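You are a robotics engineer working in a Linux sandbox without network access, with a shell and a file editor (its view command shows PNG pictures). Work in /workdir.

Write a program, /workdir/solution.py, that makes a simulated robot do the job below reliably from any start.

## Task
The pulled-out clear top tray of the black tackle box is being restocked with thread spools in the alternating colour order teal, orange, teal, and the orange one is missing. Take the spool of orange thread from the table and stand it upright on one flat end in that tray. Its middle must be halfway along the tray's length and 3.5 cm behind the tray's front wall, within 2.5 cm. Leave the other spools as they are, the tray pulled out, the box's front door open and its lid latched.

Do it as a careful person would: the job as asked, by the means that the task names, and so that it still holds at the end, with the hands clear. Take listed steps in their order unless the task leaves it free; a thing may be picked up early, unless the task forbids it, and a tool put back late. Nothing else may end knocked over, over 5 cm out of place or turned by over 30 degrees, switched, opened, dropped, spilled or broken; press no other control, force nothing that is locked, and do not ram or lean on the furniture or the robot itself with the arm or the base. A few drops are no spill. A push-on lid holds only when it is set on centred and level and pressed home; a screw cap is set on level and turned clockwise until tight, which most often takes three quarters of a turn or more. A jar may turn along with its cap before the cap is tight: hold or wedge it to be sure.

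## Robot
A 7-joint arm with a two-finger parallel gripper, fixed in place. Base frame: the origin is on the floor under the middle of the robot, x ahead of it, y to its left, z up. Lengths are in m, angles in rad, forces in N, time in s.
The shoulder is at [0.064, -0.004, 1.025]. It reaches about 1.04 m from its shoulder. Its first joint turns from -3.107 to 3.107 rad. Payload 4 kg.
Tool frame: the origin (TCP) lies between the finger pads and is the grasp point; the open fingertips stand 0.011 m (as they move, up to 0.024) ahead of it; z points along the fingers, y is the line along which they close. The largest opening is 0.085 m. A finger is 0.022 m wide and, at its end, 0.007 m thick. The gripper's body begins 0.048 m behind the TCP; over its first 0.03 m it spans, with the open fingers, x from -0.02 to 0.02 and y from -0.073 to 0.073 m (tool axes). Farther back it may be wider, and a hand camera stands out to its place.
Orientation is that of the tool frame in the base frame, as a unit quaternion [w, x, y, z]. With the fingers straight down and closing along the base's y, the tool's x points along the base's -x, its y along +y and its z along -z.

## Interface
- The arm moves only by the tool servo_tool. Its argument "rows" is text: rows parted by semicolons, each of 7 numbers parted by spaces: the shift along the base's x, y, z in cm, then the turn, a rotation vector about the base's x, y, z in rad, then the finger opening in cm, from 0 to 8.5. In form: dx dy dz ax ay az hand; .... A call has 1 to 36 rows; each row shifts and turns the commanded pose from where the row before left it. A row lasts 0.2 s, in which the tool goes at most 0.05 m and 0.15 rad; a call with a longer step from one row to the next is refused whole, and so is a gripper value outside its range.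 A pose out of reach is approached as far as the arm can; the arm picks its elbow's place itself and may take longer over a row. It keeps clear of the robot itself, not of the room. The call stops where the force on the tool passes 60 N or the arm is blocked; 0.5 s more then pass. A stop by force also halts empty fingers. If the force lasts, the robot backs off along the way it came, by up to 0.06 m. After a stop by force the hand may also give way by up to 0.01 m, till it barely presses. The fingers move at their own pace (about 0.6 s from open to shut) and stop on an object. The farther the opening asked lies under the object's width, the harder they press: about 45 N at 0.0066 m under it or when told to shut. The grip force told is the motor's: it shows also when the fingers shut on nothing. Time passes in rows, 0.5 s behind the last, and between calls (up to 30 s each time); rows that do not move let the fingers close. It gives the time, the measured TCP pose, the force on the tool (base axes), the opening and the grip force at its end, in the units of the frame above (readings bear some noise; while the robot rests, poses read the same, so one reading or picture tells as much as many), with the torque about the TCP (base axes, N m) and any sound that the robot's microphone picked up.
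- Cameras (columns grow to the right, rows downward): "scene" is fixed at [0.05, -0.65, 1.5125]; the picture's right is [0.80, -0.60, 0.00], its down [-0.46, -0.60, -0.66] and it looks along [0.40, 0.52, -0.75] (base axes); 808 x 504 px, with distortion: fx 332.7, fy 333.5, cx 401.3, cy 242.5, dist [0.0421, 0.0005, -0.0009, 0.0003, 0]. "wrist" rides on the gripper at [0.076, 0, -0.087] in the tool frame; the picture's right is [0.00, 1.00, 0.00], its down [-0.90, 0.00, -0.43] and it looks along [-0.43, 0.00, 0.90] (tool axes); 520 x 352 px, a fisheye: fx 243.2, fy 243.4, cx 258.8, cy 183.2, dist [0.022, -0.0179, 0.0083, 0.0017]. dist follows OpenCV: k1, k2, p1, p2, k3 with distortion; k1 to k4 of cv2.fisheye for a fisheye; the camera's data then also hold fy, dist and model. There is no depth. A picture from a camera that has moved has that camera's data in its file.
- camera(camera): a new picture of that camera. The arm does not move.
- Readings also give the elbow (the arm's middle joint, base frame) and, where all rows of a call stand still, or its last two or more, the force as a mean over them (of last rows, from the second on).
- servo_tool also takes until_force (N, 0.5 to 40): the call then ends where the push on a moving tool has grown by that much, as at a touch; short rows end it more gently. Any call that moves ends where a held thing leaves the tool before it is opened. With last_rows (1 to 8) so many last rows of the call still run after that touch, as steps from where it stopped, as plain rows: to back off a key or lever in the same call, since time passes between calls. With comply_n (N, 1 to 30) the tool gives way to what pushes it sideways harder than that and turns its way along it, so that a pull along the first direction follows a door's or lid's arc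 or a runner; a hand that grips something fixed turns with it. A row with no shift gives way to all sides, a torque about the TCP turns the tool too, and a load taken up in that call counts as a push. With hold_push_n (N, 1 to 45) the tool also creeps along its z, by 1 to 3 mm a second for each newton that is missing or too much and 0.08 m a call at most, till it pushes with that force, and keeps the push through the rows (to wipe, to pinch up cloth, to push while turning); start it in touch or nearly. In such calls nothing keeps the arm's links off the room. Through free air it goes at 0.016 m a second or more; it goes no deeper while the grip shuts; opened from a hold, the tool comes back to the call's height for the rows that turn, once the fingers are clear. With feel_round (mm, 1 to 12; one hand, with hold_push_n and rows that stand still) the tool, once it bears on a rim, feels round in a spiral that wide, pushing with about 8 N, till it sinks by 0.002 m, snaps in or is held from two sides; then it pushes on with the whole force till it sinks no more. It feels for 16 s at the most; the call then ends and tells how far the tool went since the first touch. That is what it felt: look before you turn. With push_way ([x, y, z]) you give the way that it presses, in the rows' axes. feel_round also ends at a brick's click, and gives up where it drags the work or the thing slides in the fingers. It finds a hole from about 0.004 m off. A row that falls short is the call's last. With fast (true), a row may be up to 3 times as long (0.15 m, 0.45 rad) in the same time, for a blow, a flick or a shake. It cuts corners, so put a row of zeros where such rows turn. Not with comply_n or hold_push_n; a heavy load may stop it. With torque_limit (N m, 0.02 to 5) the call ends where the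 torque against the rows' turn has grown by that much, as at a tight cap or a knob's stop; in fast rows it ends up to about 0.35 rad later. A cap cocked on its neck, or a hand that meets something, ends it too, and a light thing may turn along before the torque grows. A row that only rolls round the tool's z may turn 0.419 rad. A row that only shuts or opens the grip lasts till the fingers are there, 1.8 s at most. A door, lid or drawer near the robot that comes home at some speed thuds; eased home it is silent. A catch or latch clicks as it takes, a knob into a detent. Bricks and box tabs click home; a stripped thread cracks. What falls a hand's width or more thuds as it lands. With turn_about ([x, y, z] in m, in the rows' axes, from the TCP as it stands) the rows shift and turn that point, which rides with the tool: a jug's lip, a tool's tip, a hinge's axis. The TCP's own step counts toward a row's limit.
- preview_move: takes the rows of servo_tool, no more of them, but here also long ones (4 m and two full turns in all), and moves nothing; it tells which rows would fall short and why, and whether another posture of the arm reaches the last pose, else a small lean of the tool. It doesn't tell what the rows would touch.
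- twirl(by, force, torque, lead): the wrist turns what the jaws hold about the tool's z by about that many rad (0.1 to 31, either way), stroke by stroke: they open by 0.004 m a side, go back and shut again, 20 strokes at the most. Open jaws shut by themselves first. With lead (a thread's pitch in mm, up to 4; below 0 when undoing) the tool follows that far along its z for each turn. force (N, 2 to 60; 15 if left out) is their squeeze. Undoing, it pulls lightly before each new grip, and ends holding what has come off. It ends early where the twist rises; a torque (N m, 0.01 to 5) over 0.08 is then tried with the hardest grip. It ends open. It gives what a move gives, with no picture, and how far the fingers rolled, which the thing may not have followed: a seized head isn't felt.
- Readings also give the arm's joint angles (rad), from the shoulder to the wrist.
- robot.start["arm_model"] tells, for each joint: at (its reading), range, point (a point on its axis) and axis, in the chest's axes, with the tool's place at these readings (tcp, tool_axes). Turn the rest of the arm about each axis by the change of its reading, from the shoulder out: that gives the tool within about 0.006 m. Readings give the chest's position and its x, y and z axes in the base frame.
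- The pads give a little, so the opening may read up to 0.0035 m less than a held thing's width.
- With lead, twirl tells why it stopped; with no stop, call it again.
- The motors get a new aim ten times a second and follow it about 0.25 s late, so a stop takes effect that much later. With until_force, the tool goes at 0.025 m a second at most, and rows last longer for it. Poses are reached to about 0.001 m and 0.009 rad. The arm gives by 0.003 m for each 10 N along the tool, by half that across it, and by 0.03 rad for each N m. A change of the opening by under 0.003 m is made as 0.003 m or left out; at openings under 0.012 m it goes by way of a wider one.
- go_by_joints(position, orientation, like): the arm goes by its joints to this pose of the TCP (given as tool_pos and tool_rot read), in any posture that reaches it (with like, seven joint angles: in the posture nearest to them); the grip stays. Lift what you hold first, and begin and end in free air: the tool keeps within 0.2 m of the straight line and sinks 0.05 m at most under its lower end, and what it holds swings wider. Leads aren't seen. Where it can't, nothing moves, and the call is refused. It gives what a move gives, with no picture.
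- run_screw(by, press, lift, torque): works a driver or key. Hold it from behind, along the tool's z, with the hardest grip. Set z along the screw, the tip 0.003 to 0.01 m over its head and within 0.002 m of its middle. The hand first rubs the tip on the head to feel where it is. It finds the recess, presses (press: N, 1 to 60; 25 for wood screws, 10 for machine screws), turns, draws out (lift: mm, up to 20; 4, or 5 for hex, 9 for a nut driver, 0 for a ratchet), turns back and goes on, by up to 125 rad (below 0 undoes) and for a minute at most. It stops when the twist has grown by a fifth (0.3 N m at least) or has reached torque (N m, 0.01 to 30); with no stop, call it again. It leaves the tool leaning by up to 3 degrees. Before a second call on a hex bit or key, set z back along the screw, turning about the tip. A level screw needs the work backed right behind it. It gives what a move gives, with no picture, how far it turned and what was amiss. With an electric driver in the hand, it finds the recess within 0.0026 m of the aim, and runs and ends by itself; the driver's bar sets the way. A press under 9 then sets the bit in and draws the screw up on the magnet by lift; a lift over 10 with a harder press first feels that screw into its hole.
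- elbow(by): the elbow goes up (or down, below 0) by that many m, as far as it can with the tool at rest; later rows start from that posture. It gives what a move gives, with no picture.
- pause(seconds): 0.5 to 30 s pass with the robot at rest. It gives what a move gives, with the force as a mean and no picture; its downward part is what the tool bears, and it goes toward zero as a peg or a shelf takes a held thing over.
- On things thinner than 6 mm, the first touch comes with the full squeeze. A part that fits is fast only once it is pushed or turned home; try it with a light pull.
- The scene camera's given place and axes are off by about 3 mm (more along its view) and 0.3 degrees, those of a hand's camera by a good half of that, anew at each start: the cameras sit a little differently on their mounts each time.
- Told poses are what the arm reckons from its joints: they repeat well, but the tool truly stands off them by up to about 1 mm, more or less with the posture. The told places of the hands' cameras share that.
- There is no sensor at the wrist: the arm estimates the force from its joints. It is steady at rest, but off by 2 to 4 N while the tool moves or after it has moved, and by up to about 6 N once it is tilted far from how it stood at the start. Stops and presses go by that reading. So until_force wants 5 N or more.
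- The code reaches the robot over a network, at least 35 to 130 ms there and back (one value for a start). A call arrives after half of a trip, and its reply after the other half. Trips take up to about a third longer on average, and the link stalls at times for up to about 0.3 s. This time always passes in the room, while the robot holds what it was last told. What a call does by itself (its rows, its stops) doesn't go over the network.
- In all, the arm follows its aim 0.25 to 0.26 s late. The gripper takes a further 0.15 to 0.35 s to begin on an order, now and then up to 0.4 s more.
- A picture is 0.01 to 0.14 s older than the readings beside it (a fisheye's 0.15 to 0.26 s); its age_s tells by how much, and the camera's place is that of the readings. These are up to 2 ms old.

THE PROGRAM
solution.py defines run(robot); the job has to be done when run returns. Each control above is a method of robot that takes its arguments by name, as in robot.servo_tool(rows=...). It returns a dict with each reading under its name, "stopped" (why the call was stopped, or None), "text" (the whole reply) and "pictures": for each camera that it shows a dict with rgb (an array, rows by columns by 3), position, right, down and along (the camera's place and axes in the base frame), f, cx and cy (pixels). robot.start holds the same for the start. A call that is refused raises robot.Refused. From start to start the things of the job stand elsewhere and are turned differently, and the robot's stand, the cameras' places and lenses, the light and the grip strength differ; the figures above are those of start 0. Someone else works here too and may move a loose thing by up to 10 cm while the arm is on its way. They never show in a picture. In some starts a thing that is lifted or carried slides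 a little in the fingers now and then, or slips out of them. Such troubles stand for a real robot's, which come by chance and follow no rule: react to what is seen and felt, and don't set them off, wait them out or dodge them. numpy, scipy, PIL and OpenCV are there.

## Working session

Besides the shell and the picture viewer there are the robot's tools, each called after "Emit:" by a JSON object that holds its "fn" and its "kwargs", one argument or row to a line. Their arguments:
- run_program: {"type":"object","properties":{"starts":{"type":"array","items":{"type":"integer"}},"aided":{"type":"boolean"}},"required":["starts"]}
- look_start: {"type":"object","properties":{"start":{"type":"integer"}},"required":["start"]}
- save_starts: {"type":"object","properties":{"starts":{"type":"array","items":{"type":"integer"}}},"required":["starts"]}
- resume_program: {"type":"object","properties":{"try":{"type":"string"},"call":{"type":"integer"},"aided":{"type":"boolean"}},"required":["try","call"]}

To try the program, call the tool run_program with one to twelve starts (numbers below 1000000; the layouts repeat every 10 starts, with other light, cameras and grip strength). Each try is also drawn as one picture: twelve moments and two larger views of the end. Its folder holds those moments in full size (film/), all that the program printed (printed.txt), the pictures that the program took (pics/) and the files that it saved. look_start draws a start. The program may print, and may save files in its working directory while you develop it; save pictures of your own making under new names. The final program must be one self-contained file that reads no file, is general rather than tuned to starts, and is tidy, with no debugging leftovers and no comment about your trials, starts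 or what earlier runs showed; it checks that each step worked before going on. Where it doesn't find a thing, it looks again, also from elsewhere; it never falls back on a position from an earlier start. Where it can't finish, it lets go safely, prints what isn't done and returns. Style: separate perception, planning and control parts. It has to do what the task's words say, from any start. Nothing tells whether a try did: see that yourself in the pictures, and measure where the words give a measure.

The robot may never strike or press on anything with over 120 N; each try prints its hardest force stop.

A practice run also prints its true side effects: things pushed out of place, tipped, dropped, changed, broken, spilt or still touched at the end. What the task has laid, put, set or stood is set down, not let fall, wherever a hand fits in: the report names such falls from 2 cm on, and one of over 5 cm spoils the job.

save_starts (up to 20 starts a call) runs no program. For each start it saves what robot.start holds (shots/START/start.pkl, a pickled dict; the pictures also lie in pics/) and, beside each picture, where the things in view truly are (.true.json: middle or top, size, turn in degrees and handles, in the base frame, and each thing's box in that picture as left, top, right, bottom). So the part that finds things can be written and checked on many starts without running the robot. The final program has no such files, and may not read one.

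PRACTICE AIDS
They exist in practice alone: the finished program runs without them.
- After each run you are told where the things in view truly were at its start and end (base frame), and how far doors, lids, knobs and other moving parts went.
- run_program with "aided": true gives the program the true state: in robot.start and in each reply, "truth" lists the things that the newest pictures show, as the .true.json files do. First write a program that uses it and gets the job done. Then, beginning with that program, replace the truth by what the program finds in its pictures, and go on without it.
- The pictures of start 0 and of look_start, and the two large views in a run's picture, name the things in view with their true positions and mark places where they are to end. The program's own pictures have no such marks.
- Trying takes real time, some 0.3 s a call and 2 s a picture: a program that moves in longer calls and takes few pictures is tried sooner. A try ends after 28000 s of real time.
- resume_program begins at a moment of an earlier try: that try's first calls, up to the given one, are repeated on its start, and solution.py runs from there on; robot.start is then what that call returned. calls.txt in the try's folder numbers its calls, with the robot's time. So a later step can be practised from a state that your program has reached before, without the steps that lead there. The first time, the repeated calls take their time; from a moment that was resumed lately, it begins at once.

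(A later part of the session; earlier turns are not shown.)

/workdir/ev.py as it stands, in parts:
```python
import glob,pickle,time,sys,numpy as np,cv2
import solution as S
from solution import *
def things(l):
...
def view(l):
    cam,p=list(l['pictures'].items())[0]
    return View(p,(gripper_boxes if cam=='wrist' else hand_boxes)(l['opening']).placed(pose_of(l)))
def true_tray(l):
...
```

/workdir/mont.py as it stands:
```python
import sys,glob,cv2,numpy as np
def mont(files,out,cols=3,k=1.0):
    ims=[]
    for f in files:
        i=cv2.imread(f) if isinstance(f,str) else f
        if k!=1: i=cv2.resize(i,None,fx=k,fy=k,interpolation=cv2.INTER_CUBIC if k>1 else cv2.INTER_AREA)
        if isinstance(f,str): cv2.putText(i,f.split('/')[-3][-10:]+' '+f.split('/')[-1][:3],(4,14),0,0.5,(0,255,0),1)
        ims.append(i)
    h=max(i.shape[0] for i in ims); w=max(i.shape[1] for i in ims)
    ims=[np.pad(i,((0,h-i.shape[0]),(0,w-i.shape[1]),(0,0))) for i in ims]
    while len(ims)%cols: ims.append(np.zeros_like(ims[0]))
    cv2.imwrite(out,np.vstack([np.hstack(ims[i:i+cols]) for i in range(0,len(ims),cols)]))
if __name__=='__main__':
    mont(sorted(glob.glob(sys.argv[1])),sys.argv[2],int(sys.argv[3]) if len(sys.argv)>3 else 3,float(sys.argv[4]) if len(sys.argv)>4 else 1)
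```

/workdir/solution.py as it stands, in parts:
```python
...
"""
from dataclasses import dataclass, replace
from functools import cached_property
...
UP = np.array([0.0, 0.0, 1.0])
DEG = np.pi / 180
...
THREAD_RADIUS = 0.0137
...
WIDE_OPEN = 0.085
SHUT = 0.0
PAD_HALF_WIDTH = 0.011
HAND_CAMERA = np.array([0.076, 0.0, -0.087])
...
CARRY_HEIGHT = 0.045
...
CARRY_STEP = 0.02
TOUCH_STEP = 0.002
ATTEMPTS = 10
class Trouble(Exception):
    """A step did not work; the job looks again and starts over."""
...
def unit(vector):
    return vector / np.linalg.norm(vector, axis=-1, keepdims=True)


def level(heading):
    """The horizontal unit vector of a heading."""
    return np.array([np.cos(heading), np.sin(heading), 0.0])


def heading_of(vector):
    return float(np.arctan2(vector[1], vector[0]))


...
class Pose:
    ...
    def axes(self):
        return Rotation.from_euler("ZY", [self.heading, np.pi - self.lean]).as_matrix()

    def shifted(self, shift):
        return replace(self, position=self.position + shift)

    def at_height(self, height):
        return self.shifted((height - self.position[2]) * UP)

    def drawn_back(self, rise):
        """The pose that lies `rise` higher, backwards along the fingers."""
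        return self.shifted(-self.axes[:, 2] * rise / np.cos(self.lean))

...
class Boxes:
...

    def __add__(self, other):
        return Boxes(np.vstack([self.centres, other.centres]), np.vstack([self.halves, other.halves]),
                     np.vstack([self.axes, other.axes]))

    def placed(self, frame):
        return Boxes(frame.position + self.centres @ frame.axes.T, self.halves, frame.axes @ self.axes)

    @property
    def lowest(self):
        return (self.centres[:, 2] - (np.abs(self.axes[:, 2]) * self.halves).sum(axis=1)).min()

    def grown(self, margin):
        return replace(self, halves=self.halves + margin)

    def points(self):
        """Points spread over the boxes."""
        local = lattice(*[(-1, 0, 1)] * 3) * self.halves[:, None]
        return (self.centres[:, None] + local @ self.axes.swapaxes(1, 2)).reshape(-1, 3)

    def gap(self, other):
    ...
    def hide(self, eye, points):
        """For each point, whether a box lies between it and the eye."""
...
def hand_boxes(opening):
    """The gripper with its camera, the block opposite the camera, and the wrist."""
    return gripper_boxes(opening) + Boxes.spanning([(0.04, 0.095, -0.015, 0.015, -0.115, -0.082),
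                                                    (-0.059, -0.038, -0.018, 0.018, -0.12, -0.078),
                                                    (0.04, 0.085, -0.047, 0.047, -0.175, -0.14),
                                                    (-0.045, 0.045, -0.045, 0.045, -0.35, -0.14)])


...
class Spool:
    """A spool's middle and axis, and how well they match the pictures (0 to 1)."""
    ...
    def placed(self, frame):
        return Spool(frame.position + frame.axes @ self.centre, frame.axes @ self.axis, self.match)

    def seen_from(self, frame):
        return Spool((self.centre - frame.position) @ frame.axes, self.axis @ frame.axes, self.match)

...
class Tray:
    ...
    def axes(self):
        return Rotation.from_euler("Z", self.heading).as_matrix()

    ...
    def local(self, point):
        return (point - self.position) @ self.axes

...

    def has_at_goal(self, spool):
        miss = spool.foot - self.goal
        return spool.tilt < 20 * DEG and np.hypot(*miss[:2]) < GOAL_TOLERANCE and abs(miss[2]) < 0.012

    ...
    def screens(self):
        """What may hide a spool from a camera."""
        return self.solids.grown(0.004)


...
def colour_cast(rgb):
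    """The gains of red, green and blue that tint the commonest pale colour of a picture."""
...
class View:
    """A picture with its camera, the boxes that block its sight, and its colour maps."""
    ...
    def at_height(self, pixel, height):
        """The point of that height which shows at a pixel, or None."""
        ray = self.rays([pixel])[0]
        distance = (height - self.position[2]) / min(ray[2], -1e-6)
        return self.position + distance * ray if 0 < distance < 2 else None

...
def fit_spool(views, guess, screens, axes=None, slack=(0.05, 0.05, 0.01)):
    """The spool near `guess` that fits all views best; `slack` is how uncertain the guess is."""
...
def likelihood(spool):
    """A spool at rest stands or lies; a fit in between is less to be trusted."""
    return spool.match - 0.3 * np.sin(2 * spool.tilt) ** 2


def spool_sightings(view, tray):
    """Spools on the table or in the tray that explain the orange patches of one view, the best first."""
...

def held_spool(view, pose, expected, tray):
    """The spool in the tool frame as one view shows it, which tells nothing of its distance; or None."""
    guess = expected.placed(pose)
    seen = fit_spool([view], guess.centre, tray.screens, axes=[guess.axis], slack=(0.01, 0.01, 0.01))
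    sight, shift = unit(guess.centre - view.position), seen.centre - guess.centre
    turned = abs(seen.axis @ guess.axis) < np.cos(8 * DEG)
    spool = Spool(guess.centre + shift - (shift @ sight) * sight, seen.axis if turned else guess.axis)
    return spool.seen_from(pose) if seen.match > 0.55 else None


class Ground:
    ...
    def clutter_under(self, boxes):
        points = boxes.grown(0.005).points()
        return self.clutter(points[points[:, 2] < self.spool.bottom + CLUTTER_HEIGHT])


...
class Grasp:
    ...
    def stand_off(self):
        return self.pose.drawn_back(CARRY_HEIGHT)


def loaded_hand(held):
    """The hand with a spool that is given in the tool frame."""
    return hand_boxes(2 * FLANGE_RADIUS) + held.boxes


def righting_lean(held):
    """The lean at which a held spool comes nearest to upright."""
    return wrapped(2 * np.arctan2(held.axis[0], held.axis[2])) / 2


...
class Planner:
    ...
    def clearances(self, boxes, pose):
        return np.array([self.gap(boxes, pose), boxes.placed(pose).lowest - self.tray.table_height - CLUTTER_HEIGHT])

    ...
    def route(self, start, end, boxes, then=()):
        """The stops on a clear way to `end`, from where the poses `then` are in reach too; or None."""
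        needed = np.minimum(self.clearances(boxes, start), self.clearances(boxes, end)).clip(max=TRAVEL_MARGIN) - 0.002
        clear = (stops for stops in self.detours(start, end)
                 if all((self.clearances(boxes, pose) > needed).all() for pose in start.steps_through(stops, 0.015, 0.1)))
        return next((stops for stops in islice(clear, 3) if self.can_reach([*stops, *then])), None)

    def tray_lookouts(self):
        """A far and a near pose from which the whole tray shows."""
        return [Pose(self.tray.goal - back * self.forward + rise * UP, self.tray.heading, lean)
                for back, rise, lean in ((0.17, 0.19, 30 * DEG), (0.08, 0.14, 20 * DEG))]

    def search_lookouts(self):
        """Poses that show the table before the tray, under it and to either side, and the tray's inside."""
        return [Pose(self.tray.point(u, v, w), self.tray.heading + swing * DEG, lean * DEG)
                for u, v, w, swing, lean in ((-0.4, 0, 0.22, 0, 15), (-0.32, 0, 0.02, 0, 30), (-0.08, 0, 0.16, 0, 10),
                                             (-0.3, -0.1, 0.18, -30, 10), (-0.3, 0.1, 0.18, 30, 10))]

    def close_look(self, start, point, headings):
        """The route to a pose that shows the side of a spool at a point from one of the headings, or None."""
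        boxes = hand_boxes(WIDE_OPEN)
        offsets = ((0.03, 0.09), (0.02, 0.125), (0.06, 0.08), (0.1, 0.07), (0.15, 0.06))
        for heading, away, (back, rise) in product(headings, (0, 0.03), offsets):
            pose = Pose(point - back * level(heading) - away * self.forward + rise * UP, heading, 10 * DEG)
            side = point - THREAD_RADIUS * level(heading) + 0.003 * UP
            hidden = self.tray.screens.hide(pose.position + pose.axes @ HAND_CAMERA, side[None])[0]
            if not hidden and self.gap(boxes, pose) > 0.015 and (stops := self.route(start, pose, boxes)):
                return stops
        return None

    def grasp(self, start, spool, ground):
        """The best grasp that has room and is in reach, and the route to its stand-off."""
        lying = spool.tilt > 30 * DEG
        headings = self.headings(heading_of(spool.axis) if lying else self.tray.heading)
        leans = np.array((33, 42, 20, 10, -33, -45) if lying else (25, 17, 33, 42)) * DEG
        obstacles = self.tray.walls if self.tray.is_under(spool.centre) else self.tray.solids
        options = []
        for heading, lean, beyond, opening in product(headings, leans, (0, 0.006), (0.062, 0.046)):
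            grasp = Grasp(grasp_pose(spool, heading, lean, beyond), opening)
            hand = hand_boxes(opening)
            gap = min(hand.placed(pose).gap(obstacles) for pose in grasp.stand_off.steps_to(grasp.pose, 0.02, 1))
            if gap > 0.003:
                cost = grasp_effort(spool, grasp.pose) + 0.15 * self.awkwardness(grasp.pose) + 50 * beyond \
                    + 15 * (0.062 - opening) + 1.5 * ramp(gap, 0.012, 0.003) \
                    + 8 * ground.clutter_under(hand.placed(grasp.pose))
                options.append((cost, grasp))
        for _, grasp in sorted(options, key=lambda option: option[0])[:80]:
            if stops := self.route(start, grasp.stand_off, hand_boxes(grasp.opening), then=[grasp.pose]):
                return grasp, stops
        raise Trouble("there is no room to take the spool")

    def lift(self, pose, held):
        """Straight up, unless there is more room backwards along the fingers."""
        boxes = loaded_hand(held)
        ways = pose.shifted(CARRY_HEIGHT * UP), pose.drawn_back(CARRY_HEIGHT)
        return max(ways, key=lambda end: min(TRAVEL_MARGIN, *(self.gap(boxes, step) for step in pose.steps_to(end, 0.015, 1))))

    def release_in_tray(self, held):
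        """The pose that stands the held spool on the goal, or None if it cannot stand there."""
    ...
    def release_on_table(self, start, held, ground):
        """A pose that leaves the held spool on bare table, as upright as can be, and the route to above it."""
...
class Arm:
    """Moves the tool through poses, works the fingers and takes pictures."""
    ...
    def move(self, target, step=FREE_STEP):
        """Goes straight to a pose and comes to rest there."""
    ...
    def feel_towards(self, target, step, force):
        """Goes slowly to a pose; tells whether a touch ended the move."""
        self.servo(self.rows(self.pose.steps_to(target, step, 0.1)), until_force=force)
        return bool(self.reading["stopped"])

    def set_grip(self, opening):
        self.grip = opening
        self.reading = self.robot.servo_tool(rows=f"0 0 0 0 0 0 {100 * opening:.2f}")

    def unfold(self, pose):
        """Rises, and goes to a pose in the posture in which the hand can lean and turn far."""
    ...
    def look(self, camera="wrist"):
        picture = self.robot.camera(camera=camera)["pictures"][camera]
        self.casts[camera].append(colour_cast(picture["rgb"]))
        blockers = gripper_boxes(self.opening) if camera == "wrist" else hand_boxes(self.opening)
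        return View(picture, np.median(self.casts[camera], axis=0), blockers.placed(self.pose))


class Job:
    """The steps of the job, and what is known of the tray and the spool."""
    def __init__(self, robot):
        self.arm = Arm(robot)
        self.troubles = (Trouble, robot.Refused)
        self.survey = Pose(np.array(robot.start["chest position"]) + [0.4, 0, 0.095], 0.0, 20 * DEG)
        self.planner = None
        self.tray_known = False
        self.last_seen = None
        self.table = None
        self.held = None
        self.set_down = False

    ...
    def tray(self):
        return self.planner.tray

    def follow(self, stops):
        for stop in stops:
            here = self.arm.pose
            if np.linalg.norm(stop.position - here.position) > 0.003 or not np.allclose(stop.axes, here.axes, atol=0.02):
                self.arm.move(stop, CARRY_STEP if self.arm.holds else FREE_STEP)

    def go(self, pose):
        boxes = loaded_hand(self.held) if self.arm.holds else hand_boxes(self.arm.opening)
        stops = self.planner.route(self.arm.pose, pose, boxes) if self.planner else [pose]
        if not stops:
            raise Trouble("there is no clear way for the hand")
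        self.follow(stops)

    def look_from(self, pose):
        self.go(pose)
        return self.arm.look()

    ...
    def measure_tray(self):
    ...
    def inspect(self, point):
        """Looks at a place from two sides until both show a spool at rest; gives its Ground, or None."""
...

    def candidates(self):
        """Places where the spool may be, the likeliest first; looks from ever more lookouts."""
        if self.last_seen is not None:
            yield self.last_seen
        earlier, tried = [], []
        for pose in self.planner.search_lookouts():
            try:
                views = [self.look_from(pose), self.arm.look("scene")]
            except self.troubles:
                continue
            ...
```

```bash
cd /workdir && python3 - <<'E'
s=open('solution.py').read()
def rep(a,b):
    global s
    assert s.count(a)==1,(s.count(a),a)
    s=s.replace(a,b)
rep('''    def has_at_goal(self, spool):''','''    def is_near(self, point):
        u, v, _ = self.local(point)
        return -0.55 < u < 0.05 and abs(v) < 0.3

    def hides(self, eye, centre):
        """Whether the tray or the box hides the side of a spool from an eye."""
        side = centre + THREAD_RADIUS * level(heading_of(eye - centre)) + 0.003 * UP
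        return self.screens.hide(eye, side[None])[0]

    def has_at_goal(self, spool):''')
rep('''            side = point - THREAD_RADIUS * level(heading) + 0.003 * UP
            hidden = self.tray.screens.hide(pose.position + pose.axes @ HAND_CAMERA, side[None])[0]
''','''            hidden = self.tray.hides(pose.position + pose.axes @ HAND_CAMERA, point)
''')
rep('''def held_spool(view, pose, expected, tray):
    """The spool in the tool frame as one view shows it, which tells nothing of its distance; or None."""
    guess = expected.placed(pose)
    seen = fit_spool([view], guess.centre, tray.screens, axes=[guess.axis], slack=(0.01, 0.01, 0.01))
''','''def likely_places(sightings_by_view, tray):
    """The places worth a close look, the likeliest first: those near the tray, or seen twice."""
    ranked = []
    for sightings in sightings_by_view:
        others = [spool.centre for other in sightings_by_view if other is not sightings for spool in other]
        for spool in sightings:
            seen_twice = any(np.linalg.norm(spool.centre - other) < 0.02 for other in others)
            if likelihood(spool) > (0.55 if tray.is_near(spool.centre) else 0.7 if seen_twice else 1):
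                ranked.append((likelihood(spool) + 0.2 * seen_twice, spool.centre))
    return [place for _, place in sorted(ranked, key=lambda entry: -entry[0])]


def drift(view, spool, tray):
    """How far a resting spool has shifted according to one view; infinite if it is gone."""
    if tray.hides(view.position, spool.centre):
        return np.zeros(3)
    seen = fit_spool([view], spool.centre, tray.screens, axes=[spool.axis], slack=(0.05, 0.05, 0.001))
    still_there = seen.match > 0.6 and abs(seen.axis @ spool.axis) > np.cos(25 * DEG)
    return (seen.centre - spool.centre) * [1, 1, 0] if still_there else np.full(3, np.inf)


def held_spool(view, pose, expected, tray):
    """The spool in the tool frame as one view shows it, which tells nothing of its distance; or None."""
    guess = expected.placed(pose)
    seen = fit_spool([view], guess.centre, tray.screens, axes=[guess.axis, pose.axes[:, 1]], slack=(0.01, 0.01, 0.01))
''')
rep('''def righting_lean(held):''','''def settled_in_jaws(held):
    """Closing jaws bring a spool to their middle and square it up, by its ends or by its side."""
    kept = np.array([0, 1, 0] if abs(held.axis[1]) > 0.7 else [1, 0, 1])
    return Spool(held.centre * [1, 0, 1], unit(held.axis * kept))


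def righting_lean(held):''')
rep('''    def grasp(self, start, spool, ground):
        """The best grasp that has room and is in reach, and the route to its stand-off."""
''','''    def grasp(self, start, ground, failed):
        """The best grasp that has room, is in reach and is unlike the `failed` ones, and the route to it."""
        spool = ground.spool
''')
rep('''                    + 8 * ground.clutter_under(hand.placed(grasp.pose))
''','''                    + 8 * ground.clutter_under(hand.placed(grasp.pose)) + 2 * sum(map(grasp.is_like, failed))
''')
rep('''        return self.pose.drawn_back(CARRY_HEIGHT)

''','''        return self.pose.drawn_back(CARRY_HEIGHT)

    def is_like(self, other):
        return np.linalg.norm(self.pose.position - other.pose.position) < 0.025 \\
            and abs(self.pose.heading - other.pose.heading) < 25 * DEG

''')
rep('''        self.table = None
''','''        self.first_ground = None
        self.failed_grasps = []
''')
a=s.index('    def candidates(self):')
s=s[:a]+'''    def candidates(self):
        """Places where the spool may be, from ever more lookouts."""
        if self.last_seen is not None:
            yield self.last_seen
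        sightings, tried = [], []
        for pose in self.planner.search_lookouts():
            if self.planner.route(self.arm.pose, pose, hand_boxes(WIDE_OPEN)):
                sightings += [spool_sightings(view, self.tray) for view in (self.look_from(pose), self.arm.look("scene"))]
                fresh = [place for place in likely_places(sightings[-2:], self.tray)
                         if all(np.linalg.norm(place - other) > 0.03 for other in tried)]
                tried += fresh[:1]
                yield from fresh[:1]

    def locate_spool(self):
        for place in self.candidates():
            ground = self.inspect(place)
            if ground:
                self.last_seen = ground.spool.centre
                self.first_ground = self.first_ground or ground
                return ground
        self.last_seen = None
        raise Trouble("the orange spool is not to be seen")

    def close_in(self, ground):
        """Brings the open fingers round the spool; gives the spool there, or None if it has moved away."""
        grasp, stops = self.planner.grasp(self.arm.pose, ground, self.failed_grasps)
        self.arm.set_grip(grasp.opening)
        self.follow(stops)
        shift = drift(self.arm.look(), ground.spool, self.tray)
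        if np.linalg.norm(shift) > 0.009:
            return None
        spool, pose = replace(ground.spool, centre=ground.spool.centre + shift), grasp.pose.shifted(shift)
        self.arm.feel_towards(pose, 0.005, force=8)
        if np.linalg.norm(self.arm.pose.position - pose.position) > 0.006:
            self.failed_grasps.append(grasp)
            raise Trouble("a finger met something beside the spool")
        shift = drift(self.arm.look(), spool, self.tray)
        return replace(spool, centre=spool.centre + shift) if np.linalg.norm(shift) < 0.007 else None

    def pick(self, spool):
        self.set_down = False
        self.arm.set_grip(SHUT)
        if not self.arm.holds:
            raise Trouble("the fingers closed on nothing")
        self.held = settled_in_jaws(spool.seen_from(self.arm.pose))
        self.last_seen = None
        self.arm.move(self.planner.lift(self.arm.pose, self.held), CARRY_STEP)

    def plan_release(self):
        """Looks at how the spool sits in the fingers; gives the pose that stands it on the goal, or None."""
        held = held_spool(self.arm.look(), self.arm.pose, self.held, self.tray)
        self.held = held or self.held
        return held and self.planner.release_in_tray(held)

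    def deliver(self):
        """Carries the spool over the front wall to the goal; one that cannot stand there goes to the table."""
        release = self.plan_release()
        for short_of_goal in (0.09, 0.0):
            if release:
                self.go(release.shifted(CARRY_HEIGHT * UP - short_of_goal * self.planner.forward))
                release = self.plan_release()
        if release:
            self.set_spool_down(release)
            self.set_down = True
        else:
            self.put_on_table()

    def put_on_table(self):
        release, stops = self.planner.release_on_table(self.arm.pose, self.held, self.first_ground)
        self.follow(stops)
        self.set_spool_down(release)

    def set_spool_down(self, release):
        """Lowers the spool until it bears on its support, lets go and withdraws."""
        self.arm.move(release.shifted(0.014 * UP), CARRY_STEP)
        for _ in range(3):
            if not self.arm.feel_towards(release.shifted(-0.012 * UP), TOUCH_STEP, force=5):
                raise Trouble("the spool found no support")
            if self.arm.pose.position[2] < release.position[2] + 0.006:
                break
        self.last_seen = self.held.placed(self.arm.pose).centre
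        self.arm.set_grip(RELEASE_OPENING)
        self.arm.move(self.arm.pose.drawn_back(CARRY_HEIGHT + 0.005), CARRY_STEP)

    # ----------------------------------------------------------------------------- the job

    def get_clear(self):
        """Takes the hand out of a tight place, and opens it unless it holds the spool."""
        pose = self.arm.pose
        tight = self.planner and self.planner.clearances(self.hand, pose).min() < 0.008
        if tight:
            self.arm.move(self.planner.lift(pose, self.held) if self.arm.holds else pose.drawn_back(CARRY_HEIGHT), CARRY_STEP)
        if not self.arm.holds and self.arm.grip != WIDE_OPEN:
            self.arm.set_grip(WIDE_OPEN)

    def attempt(self):
        """Checks the result, or takes the spool one move further; tells whether the job is done."""
        self.get_clear()
        self.measure_tray()
        for _ in range(5):
            if self.arm.holds:
                break
            self.get_clear()
            ground = self.locate_spool()
            if self.set_down and self.tray.has_at_goal(ground.spool):
                self.go(self.planner.tray_lookouts()[0])
                return True
            if spool := self.close_in(ground):
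                self.pick(spool)
        if self.arm.holds:
            self.deliver()
        return False

    def give_up(self):
        """Leaves the spool on the table, or else on what is under it, and takes the hand away."""
        for step in (self.get_clear, self.put_on_table, self.leave_below, self.get_clear, lambda: self.go(self.survey)):
            ...

    def run(self):
        self.arm.unfold(self.survey)
        for _ in range(ATTEMPTS):
            try:
                if self.attempt():
                    print("Done: the orange spool stands upright at its place in the tray.")
                    return
            except self.troubles as trouble:
                print(f"Looking again: {trouble}.")
        self.give_up()


def run(robot):
    Job(robot).run()
'''
rep('''    def give_up(self):
        """Leaves the spool on the table, or else on what is under it, and takes the hand away."""
        for step in (self.get_clear, self.put_on_table, self.leave_below, self.get_clear, lambda: self.go(self.survey)):
            ...
''','''    def give_up(self):
        """Leaves a held spool on the table, or else on what is under it, and takes the hand away."""
        print("Not done: the orange spool was not seen standing upright at its place in the tray.")
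        with suppress(*self.troubles):
            self.get_clear()
            if self.arm.holds:
                self.put_on_table()
        with suppress(*self.troubles):
            if self.arm.holds:
                self.arm.feel_towards(self.arm.pose.at_height(self.tray.table_height), 0.012, force=6)
                self.arm.set_grip(RELEASE_OPENING)
            self.get_clear()
            self.go(self.survey)
''')
rep('''    def follow(self, stops):''','''    @property
    def hand(self):
        return loaded_hand(self.held) if self.arm.holds else hand_boxes(self.arm.opening)

    def follow(self, stops):''')
rep('''        boxes = loaded_hand(self.held) if self.arm.holds else hand_boxes(self.arm.opening)
        stops = self.planner.route(self.arm.pose, pose, boxes) if self.planner else [pose]
''','''        stops = self.planner.route(self.arm.pose, pose, self.hand) if self.planner else [pose]
''')
rep("SHUT = 0.0\n","RELEASE_OPENING = 0.052\nSHUT = 0.0\n")
rep("from dataclasses","from contextlib import suppress\nfrom dataclasses")
rep('''        sightings, tried = [], []
''','''        tried = []
''')
rep('''                sightings += [spool''','''                sightings = [spool''')
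rep("likely_places(sightings[-2:], self.tray)","likely_places(sightings, self.tray)")
open('solution.py','w').write(s)
E
cp solution.py core.py
cat > harness.py <<'E'

# ---- dev harness ----
import pickle as _pk, time as _tm
_LOG=[]; _OUT=open('trace.txt','w')
def _p(*a): print(*a,file=_OUT,flush=True)
def _f(x):
    if isinstance(x,Pose): return 'P(%s h%.0f l%.0f)'%(np.round(x.position,3).tolist(),x.heading/DEG,x.lean/DEG)
    if isinstance(x,Spool): return 'S(%s ax%s t%.0f m%.2f)'%(np.round(x.centre,4).tolist(),np.round(x.axis,2).tolist(),x.tilt/DEG,x.match)
    if isinstance(x,Tray): return 'T(%s h%.1f m%.2f)'%(np.round(x.position,4).tolist(),x.heading/DEG,x.match)
    if isinstance(x,Ground): return _f(x.spool)
    if isinstance(x,Grasp): return _f(x.pose)+' o%.3f'%x.opening
    if isinstance(x,np.ndarray): return str(np.round(x,4).tolist())
    if isinstance(x,(list,tuple)): return '['+', '.join(map(_f,x[:4]))+']'
    if isinstance(x,(float,bool,str,np.bool_)) or x is None: return str(x)
    return '.'
def _wrap(owner,name,args=True):
    fn=getattr(owner,name) if owner else globals()[name]
    def w(*a,**k):
        t=_tm.process_time()
        try: r=fn(*a,**k)
        except Exception as e: _p(name,'RAISED',e); raise
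        extra=''
        if owner is Arm: R=a[0].reading; extra='@%s t=%s F=%s o=%s'%(_f(a[0].pose),R['time'],R['ft_force'],R['opening'])
        _p(name,_f(a[1:] if owner else a) if args else '','->',_f(r),extra,'%.1fs'%(_tm.process_time()-t)); return r
    setattr(owner,name,w) if owner else globals().__setitem__(name,w)
for n in('fit_tray','spool_sightings','drift','held_spool'): _wrap(None,n,False)
for n in('move','feel_towards','set_grip','unfold'): _wrap(Arm,n)
for n in('grasp','release_in_tray','release_on_table'): _wrap(Planner,n,False)
for n in('inspect',): _wrap(Job,n)
_look=Arm.look
def _look2(self,camera='wrist'):
    cam=self.robot.camera; got={}
    class R:
        def camera(s,**k): got['r']=cam(**k); return got['r']
    rb=self.robot; self.robot=R()
    try: v=_look(self,camera)
    finally: self.robot=rb
    _LOG.append({**{k:x for k,x in self.reading.items() if k not in('pictures','arm_model')},**got['r'],'cast':np.median(self.casts[camera],axis=0),'tag':str(len(_LOG))}); _p('look',camera,len(_LOG)-1)
    return v
Arm.look=_look2
_run=run
def run(robot):
    try: _run(robot)
    finally: _pk.dump(_LOG,open('log.pkl','wb'))
E
cat > mk.sh <<'E'
#!/bin/bash
# mk.sh [extra files]: solution.py = core + harness (+ extras);  mk.sh final: core alone
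cd /workdir
if [ "$1" = final ]; then cp core.py solution.py; else cat core.py harness.py "$@" > solution.py; fi
python3 -m py_compile solution.py
E
chmod +x mk.sh; ./mk.sh; sed -i 's/import solution as S/import core as S/; s/from solution import \*/from core import */' ev.py
python3 - <<'E'
s=open('/workdir/ev.py').read()
s=s.replace("return View(p,(","return View(p,l['cast'] if 'cast' in l else colour_cast(p['rgb']),(")
open('/workdir/ev.py','w').write(s)
E
python3 -m pyflakes core.py 2>/dev/null; wc -l core.py
```

```text
1145 core.py
```

Emit:
{"fn": "run_program", "kwargs": {
  "starts": [0]
}}

```text
start 0: the program ran to its end; ended at 89 s after 86 calls; force stops 0; side effects: none; picture: runs/006_start0/film.png
truly, at the start (base frame, m): thread spool middle [0.5, 0.0, 0.768], turned -90.0 degrees; tackle box top tray compartment top [0.812, 0.035, 0.865], turned -83.0 degrees; curtain ring middle [0.54, 0.225, 0.76], turned -90.0 degrees; curtain ring middle [0.54, 0.178, 0.76], turned -90.0 degrees; thread spool middle [0.48, 0.1, 0.768], turned -90.0 degrees; curtain ring middle [0.59, 0.225, 0.76], turned -90.0 degrees; curtain ring middle [0.59, 0.178, 0.76], turned -90.0 degrees; curtain ring middle [0.64, 0.225, 0.76], turned -90.0 degrees
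truly, at the end (base frame, m): thread spool middle [0.77, 0.028, 0.878], turned 16.0 degrees; tackle box top tray compartment top [0.812, 0.035, 0.865], turned -83.0 degrees; tackle box lid latch middle [0.822, 0.036, 0.979], turned to 0.0 degrees (shut 0.0, open 90.0); thread spool middle [0.785, -0.069, 0.878], turned -90.0 degrees; thread spool middle [0.76, 0.129, 0.878], turned -90.0 degrees; tackle box top tray middle [0.811, 0.035, 0.87], slid to 0.1199 (shut 0.0, open 0.12); tackle box handle middle [0.916, 0.047, 1.054], turned to -0.0 degrees (shut 0.0, open 90.0); thread spool middle [0.48, 0.1, 0.768], turned -90.0 degrees; tackle box front door middle [0.765, 0.031, 0.767], turned to 92.0 degrees (shut 0.0, open 92.0); tackle box lid middle [0.934, 0.05, 1.016], turned to -0.0 degrees (shut 0.0, open 100.0); curtain ring middle [0.59, 0.178, 0.76], turned -90.0 degrees; cream tube middle [0.67, -0.17, 0.77], turned -165.0 degrees; curtain ring middle [0.64, 0.178, 0.76], turned -90.0 degrees; curtain ring middle [0.54, 0.178, 0.76], turned -90.0 degrees; curtain ring middle [0.59, 0.225, 0.76], turned -90.0 degrees; curtain ring middle [0.64, 0.225, 0.76], turned -90.0 degrees
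truly, parts that move: tackle box lid latch turns from 0 (shut) to 90 (open) degrees: 0 at the start, 0 to 0 on the way, 0 at the end; tackle box top tray slides from 0 (shut) to 120 (open) mm: 120 at the start, 119.9 to 120 on the way, 119.9 at the end; tackle box handle turns from 0 (shut) to 90 (open) degrees: -0 at the start, -0 to -0 on the way, -0 at the end; tackle box front door turns from 0 (shut) to 92 (open) degrees: 92 at the start, 92 to 92 on the way, 92 at the end; tackle box lid turns from 0 (shut) to 100 (open) degrees: -0 at the start, -0 to -0 on the way, -0 at the end; tackle box middle tray slides from 0 (shut) to 120 (open) mm: 0 at the start, 0 to 0 on the way, 0 at the end; tackle box bottom tray slides from 0 (shut) to 120 (open) mm: 0 at the start, 0 to 0 on the way, 0 at the end
Done: the orange spool stands upright at its place in the tray.
```

```bash
cd /workdir && cut -c1-230 runs/006_start0/trace.txt; ls runs/006_start0
```

```text
move [P([0.32, 0.336, 1.12] h0 l0)] -> None @P([0.32, 0.335, 1.12] h0 l0) t=1.4 F=[-0.6, -1.8, -0.3] o=0.0853 0.0s
unfold [P([0.4, 0.0, 1.12] h0 l20)] -> None @P([0.401, -0.0, 1.12] h-0 l20) t=7.9 F=[0.0, -0.1, -0.6] o=0.0853 0.0s
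look wrist 0
fit_tray  -> T([0.8164, 0.03, 0.8588] h6.7 m0.87)  0.2s
move [P([0.609, 0.006, 1.049] h7 l30), 0.035] -> None @P([0.608, 0.006, 1.048] h7 l30) t=11.2 F=[-1.2, 0.5, 0.6] o=0.0853 0.0s
look wrist 1
fit_tray  -> T([0.8115, 0.0317, 0.8628] h6.6 m0.86)  0.4s
move [P([0.693, 0.018, 1.003] h7 l20), 0.035] -> None @P([0.693, 0.018, 1.003] h7 l20) t=13.4 F=[-1.4, -0.4, -0.9] o=0.0853 0.0s
look wrist 2
fit_tray  -> T([0.8112, 0.0321, 0.8626] h7.0 m0.83)  0.3s
move [P([0.414, -0.017, 1.083] h7 l15), 0.035] -> None @P([0.414, -0.017, 1.083] h7 l15) t=16.7 F=[-0.1, -0.2, -0.1] o=0.0853 0.0s
look wrist 3
look scene 4
spool_sightings  -> [S([0.4996, -0.0017, 0.7653] ax[-0.05, -0.0, 1.0] t3 m0.76), S([0.3259, -0.1265, 0.7658] ax[-0.04, 0.97, -0.25] t76 m0.66), S([0.3673, -0.1265, 0.7656] ax[-0.04, 0.93, -0.38] t68 m0.67), S([0.354, -0.1252, 0.76
spool_sightings  -> [S([0.4984, 0.0093, 0.7654] ax[-0.04, -0.09, 1.0] t6 m0.82), S([0.284, -0.4836, 0.7659] ax[0.92, -0.03, 0.4] t67 m0.64)]  0.4s
move [P([0.473, -0.007, 0.855] h32 l10), 0.035] -> None @P([0.473, -0.007, 0.855] h32 l10) t=21.2 F=[-0.1, -0.7, -0.7] o=0.0853 0.0s
look wrist 5
move [P([0.47, 0.019, 0.855] h-18 l10), 0.035] -> None @P([0.47, 0.018, 0.856] h-18 l10) t=24.2 F=[0.9, -1.3, 0.1] o=0.0853 0.0s
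look wrist 6
spool_sightings  -> [S([0.4998, 0.0005, 0.7657] ax[-0.01, -0.0, 1.0] t1 m0.94)]  1.0s
spool_sightings  -> [S([0.5009, -0.0016, 0.7657] ax[-0.02, 0.01, 1.0] t1 m0.94), S([0.5128, -0.1929, 0.7658] ax[-0.43, 0.38, 0.82] t35 m0.54)]  0.6s
inspect [[0.4984, 0.0093, 0.7654]] -> S([0.5028, -0.0004, 0.7612] ax[-0.0, 0.02, 1.0] t1 m0.89)  2.1s
grasp  -> [P([0.497, -0.003, 0.779] h22 l25) o0.062, [P([0.477, -0.011, 0.824] h22 l25)]]  0.5s
set_grip [0.062] -> None @P([0.47, 0.018, 0.856] h-18 l10) t=28.6 F=[0.9, -1.2, 0.2] o=0.0624 0.0s
move [P([0.477, -0.011, 0.824] h22 l25), 0.035] -> None @P([0.477, -0.01, 0.824] h22 l25) t=31.0 F=[-0.8, -0.3, 0.4] o=0.0624 0.0s
look wrist 7
drift  -> [inf, inf, inf]  0.0s
set_grip [0.085] -> None @P([0.477, -0.01, 0.824] h22 l25) t=32.5 F=[-0.8, -0.3, 0.5] o=0.0853 0.0s
move [P([0.477, -0.016, 0.851] h32 l10), 0.035] -> None @P([0.477, -0.017, 0.851] h32 l10) t=34.2 F=[-0.7, -0.6, -0.3] o=0.0853 0.0s
look wrist 8
move [P([0.474, 0.009, 0.851] h-18 l10), 0.035] -> None @P([0.474, 0.008, 0.852] h-18 l10) t=37.2 F=[-1.7, -1.4, -0.6] o=0.0853 0.0s
look wrist 9
spool_sightings  -> [S([0.5436, -0.0381, 0.7652] ax[-0.04, 0.02, 1.0] t3 m0.95)]  0.8s
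spool_sightings  -> [S([0.545, -0.0394, 0.7655] ax[-0.03, -0.0, 1.0] t2 m0.95), S([0.5135, -0.1935, 0.7656] ax[-0.44, 0.36, 0.82] t35 m0.50)]  0.4s
move [P([0.518, -0.054, 0.855] h32 l10), 0.035] -> None @P([0.518, -0.053, 0.856] h32 l10) t=41.7 F=[0.0, 1.0, -0.2] o=0.0853 0.0s
look wrist 10
move [P([0.515, -0.029, 0.855] h-18 l10), 0.035] -> None @P([0.515, -0.03, 0.855] h-18 l10) t=44.6 F=[-1.1, -0.6, 0.2] o=0.0853 0.0s
look wrist 11
spool_sightings  -> [S([0.543, -0.0376, 0.7656] ax[-0.01, 0.01, 1.0] t1 m0.94), S([0.5127, -0.1903, 0.7657] ax[-0.36, 0.55, 0.76] t41 m0.52)]  0.9s
spool_sightings  -> [S([0.5444, -0.0394, 0.7656] ax[-0.02, 0.0, 1.0] t1 m0.93)]  0.4s
inspect [[0.5028, -0.0004, 0.7612]] -> S([0.5458, -0.0382, 0.7616] ax[-0.01, 0.03, 1.0] t2 m0.88)  3.4s
grasp  -> [P([0.547, -0.032, 0.779] h-98 l25) o0.062, [P([0.55, -0.011, 0.824] h-98 l25)]]  0.4s
set_grip [0.062] -> None @P([0.515, -0.03, 0.855] h-18 l10) t=48.3 F=[-1.0, -0.6, 0.2] o=0.0624 0.0s
move [P([0.55, -0.011, 0.824] h-98 l25), 0.035] -> None @P([0.55, -0.01, 0.823] h-98 l25) t=52.1 F=[0.0, -1.0, 0.4] o=0.0619 0.0s
look wrist 12
drift  -> [-0.002, -0.0005, 0.0]  0.0s
feel_towards [P([0.545, -0.032, 0.779] h-98 l25), 0.005] -> False @P([0.544, -0.032, 0.779] h-98 l25) t=55.0 F=[0.2, 0.0, 0.7] o=0.0619 0.0s
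look wrist 13
drift  -> [-0.0001, 0.0006, 0.0]  0.0s
set_grip [0.0] -> None @P([0.545, -0.032, 0.781] h-98 l25) t=57.1 F=[0.8, 0.6, 2.6] o=0.0317 0.0s
move [P([0.545, -0.032, 0.826] h-98 l25), 0.02] -> None @P([0.544, -0.032, 0.824] h-98 l25) t=58.5 F=[0.6, 0.3, 1.5] o=0.0317 0.0s
look wrist 14
held_spool  -> S([-0.0015, -0.0007, 0.0177] ax[-0.39, 0.0, -0.92] t23 m0.00)  0.1s
release_in_tray  -> P([0.764, 0.027, 0.891] h7 l23)  0.0s
move [P([0.675, 0.016, 0.936] h7 l23), 0.02] -> None @P([0.676, 0.016, 0.936] h7 l23) t=63.5 F=[-0.9, 0.0, 0.1] o=0.0317 0.0s
look wrist 15
held_spool  -> S([-0.0007, -0.0, 0.0184] ax[-0.39, 0.0, -0.92] t23 m0.00)  0.1s
release_in_tray  -> P([0.765, 0.026, 0.892] h7 l23)  0.0s
move [P([0.765, 0.026, 0.937] h7 l23), 0.02] -> None @P([0.764, 0.027, 0.936] h7 l23) t=65.7 F=[-1.3, -0.1, -0.4] o=0.0317 0.0s
look wrist 16
held_spool  -> S([-0.0013, -0.0007, 0.0179] ax[-0.39, 0.0, -0.92] t23 m0.00)  0.1s
release_in_tray  -> P([0.764, 0.027, 0.892] h7 l23)  0.0s
move [P([0.764, 0.027, 0.906] h7 l23), 0.02] -> None @P([0.764, 0.027, 0.906] h7 l23) t=67.2 F=[-0.4, 0.5, -1.3] o=0.0317 0.0s
feel_towards [P([0.764, 0.027, 0.88] h7 l23), 0.002] -> True @P([0.764, 0.027, 0.892] h7 l23) t=69.8 F=[-0.7, 0.0, 1.7] o=0.0317 0.0s
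set_grip [0.052] -> None @P([0.764, 0.027, 0.892] h7 l23) t=71.1 F=[-0.6, 0.2, 1.0] o=0.052 0.0s
move [P([0.743, 0.024, 0.942] h7 l23), 0.02] -> None @P([0.743, 0.024, 0.942] h7 l23) t=72.5 F=[0.0, -0.5, -0.6] o=0.052 0.0s
set_grip [0.085] -> None @P([0.743, 0.024, 0.942] h7 l23) t=73.9 F=[-0.5, -0.4, -0.6] o=0.0853 0.0s
move [P([0.604, 0.007, 1.053] h7 l30), 0.035] -> None @P([0.604, 0.006, 1.053] h7 l30) t=76.1 F=[-0.5, -0.8, 0.8] o=0.0853 0.0s
look wrist 17
fit_tray  -> T([0.8128, 0.0327, 0.863] h6.9 m0.85)  0.2s
move [P([0.695, 0.018, 1.003] h7 l20), 0.035] -> None @P([0.694, 0.019, 1.003] h7 l20) t=78.0 F=[-0.6, -0.6, 0.1] o=0.0848 0.0s
look wrist 18
fit_tray  -> T([0.8122, 0.0317, 0.8624] h7.0 m0.80)  0.2s
move [P([0.743, 0.026, 0.966] h2 l10), 0.035] -> None @P([0.743, 0.026, 0.966] h2 l10) t=81.8 F=[1.1, -0.1, 0.0] o=0.0853 0.0s
look wrist 19
move [P([0.732, 0.072, 0.956] h-48 l10), 0.035] -> None @P([0.731, 0.072, 0.956] h-48 l10) t=84.8 F=[1.0, -1.0, -0.5] o=0.0853 0.0s
look wrist 20
spool_sightings  -> [S([0.7699, 0.0282, 0.8742] ax[-0.02, 0.02, 1.0] t2 m0.93), S([0.755, -0.1748, 0.7652] ax[0.8, 0.51, -0.3] t73 m0.66), S([0.7623, -0.1926, 0.7653] ax[0.45, -0.4, 0.8] t37 m0.71)]  0.5s
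spool_sightings  -> [S([0.7701, 0.0263, 0.8749] ax[-0.02, 0.0, 1.0] t1 m0.94)]  0.4s
inspect [[0.7726, 0.0272, 0.876]] -> S([0.7719, 0.0263, 0.8706] ax[0.02, 0.01, 1.0] t1 m0.94)  1.4s
move [P([0.605, 0.006, 1.052] h7 l30), 0.035] -> None @P([0.605, 0.005, 1.054] h7 l30) t=89.4 F=[-1.3, -0.2, 0.1] o=0.0853 0.0s
calls.txt
film
film.png
log.pkl
pics
printed.txt
solution.py
trace.txt
```

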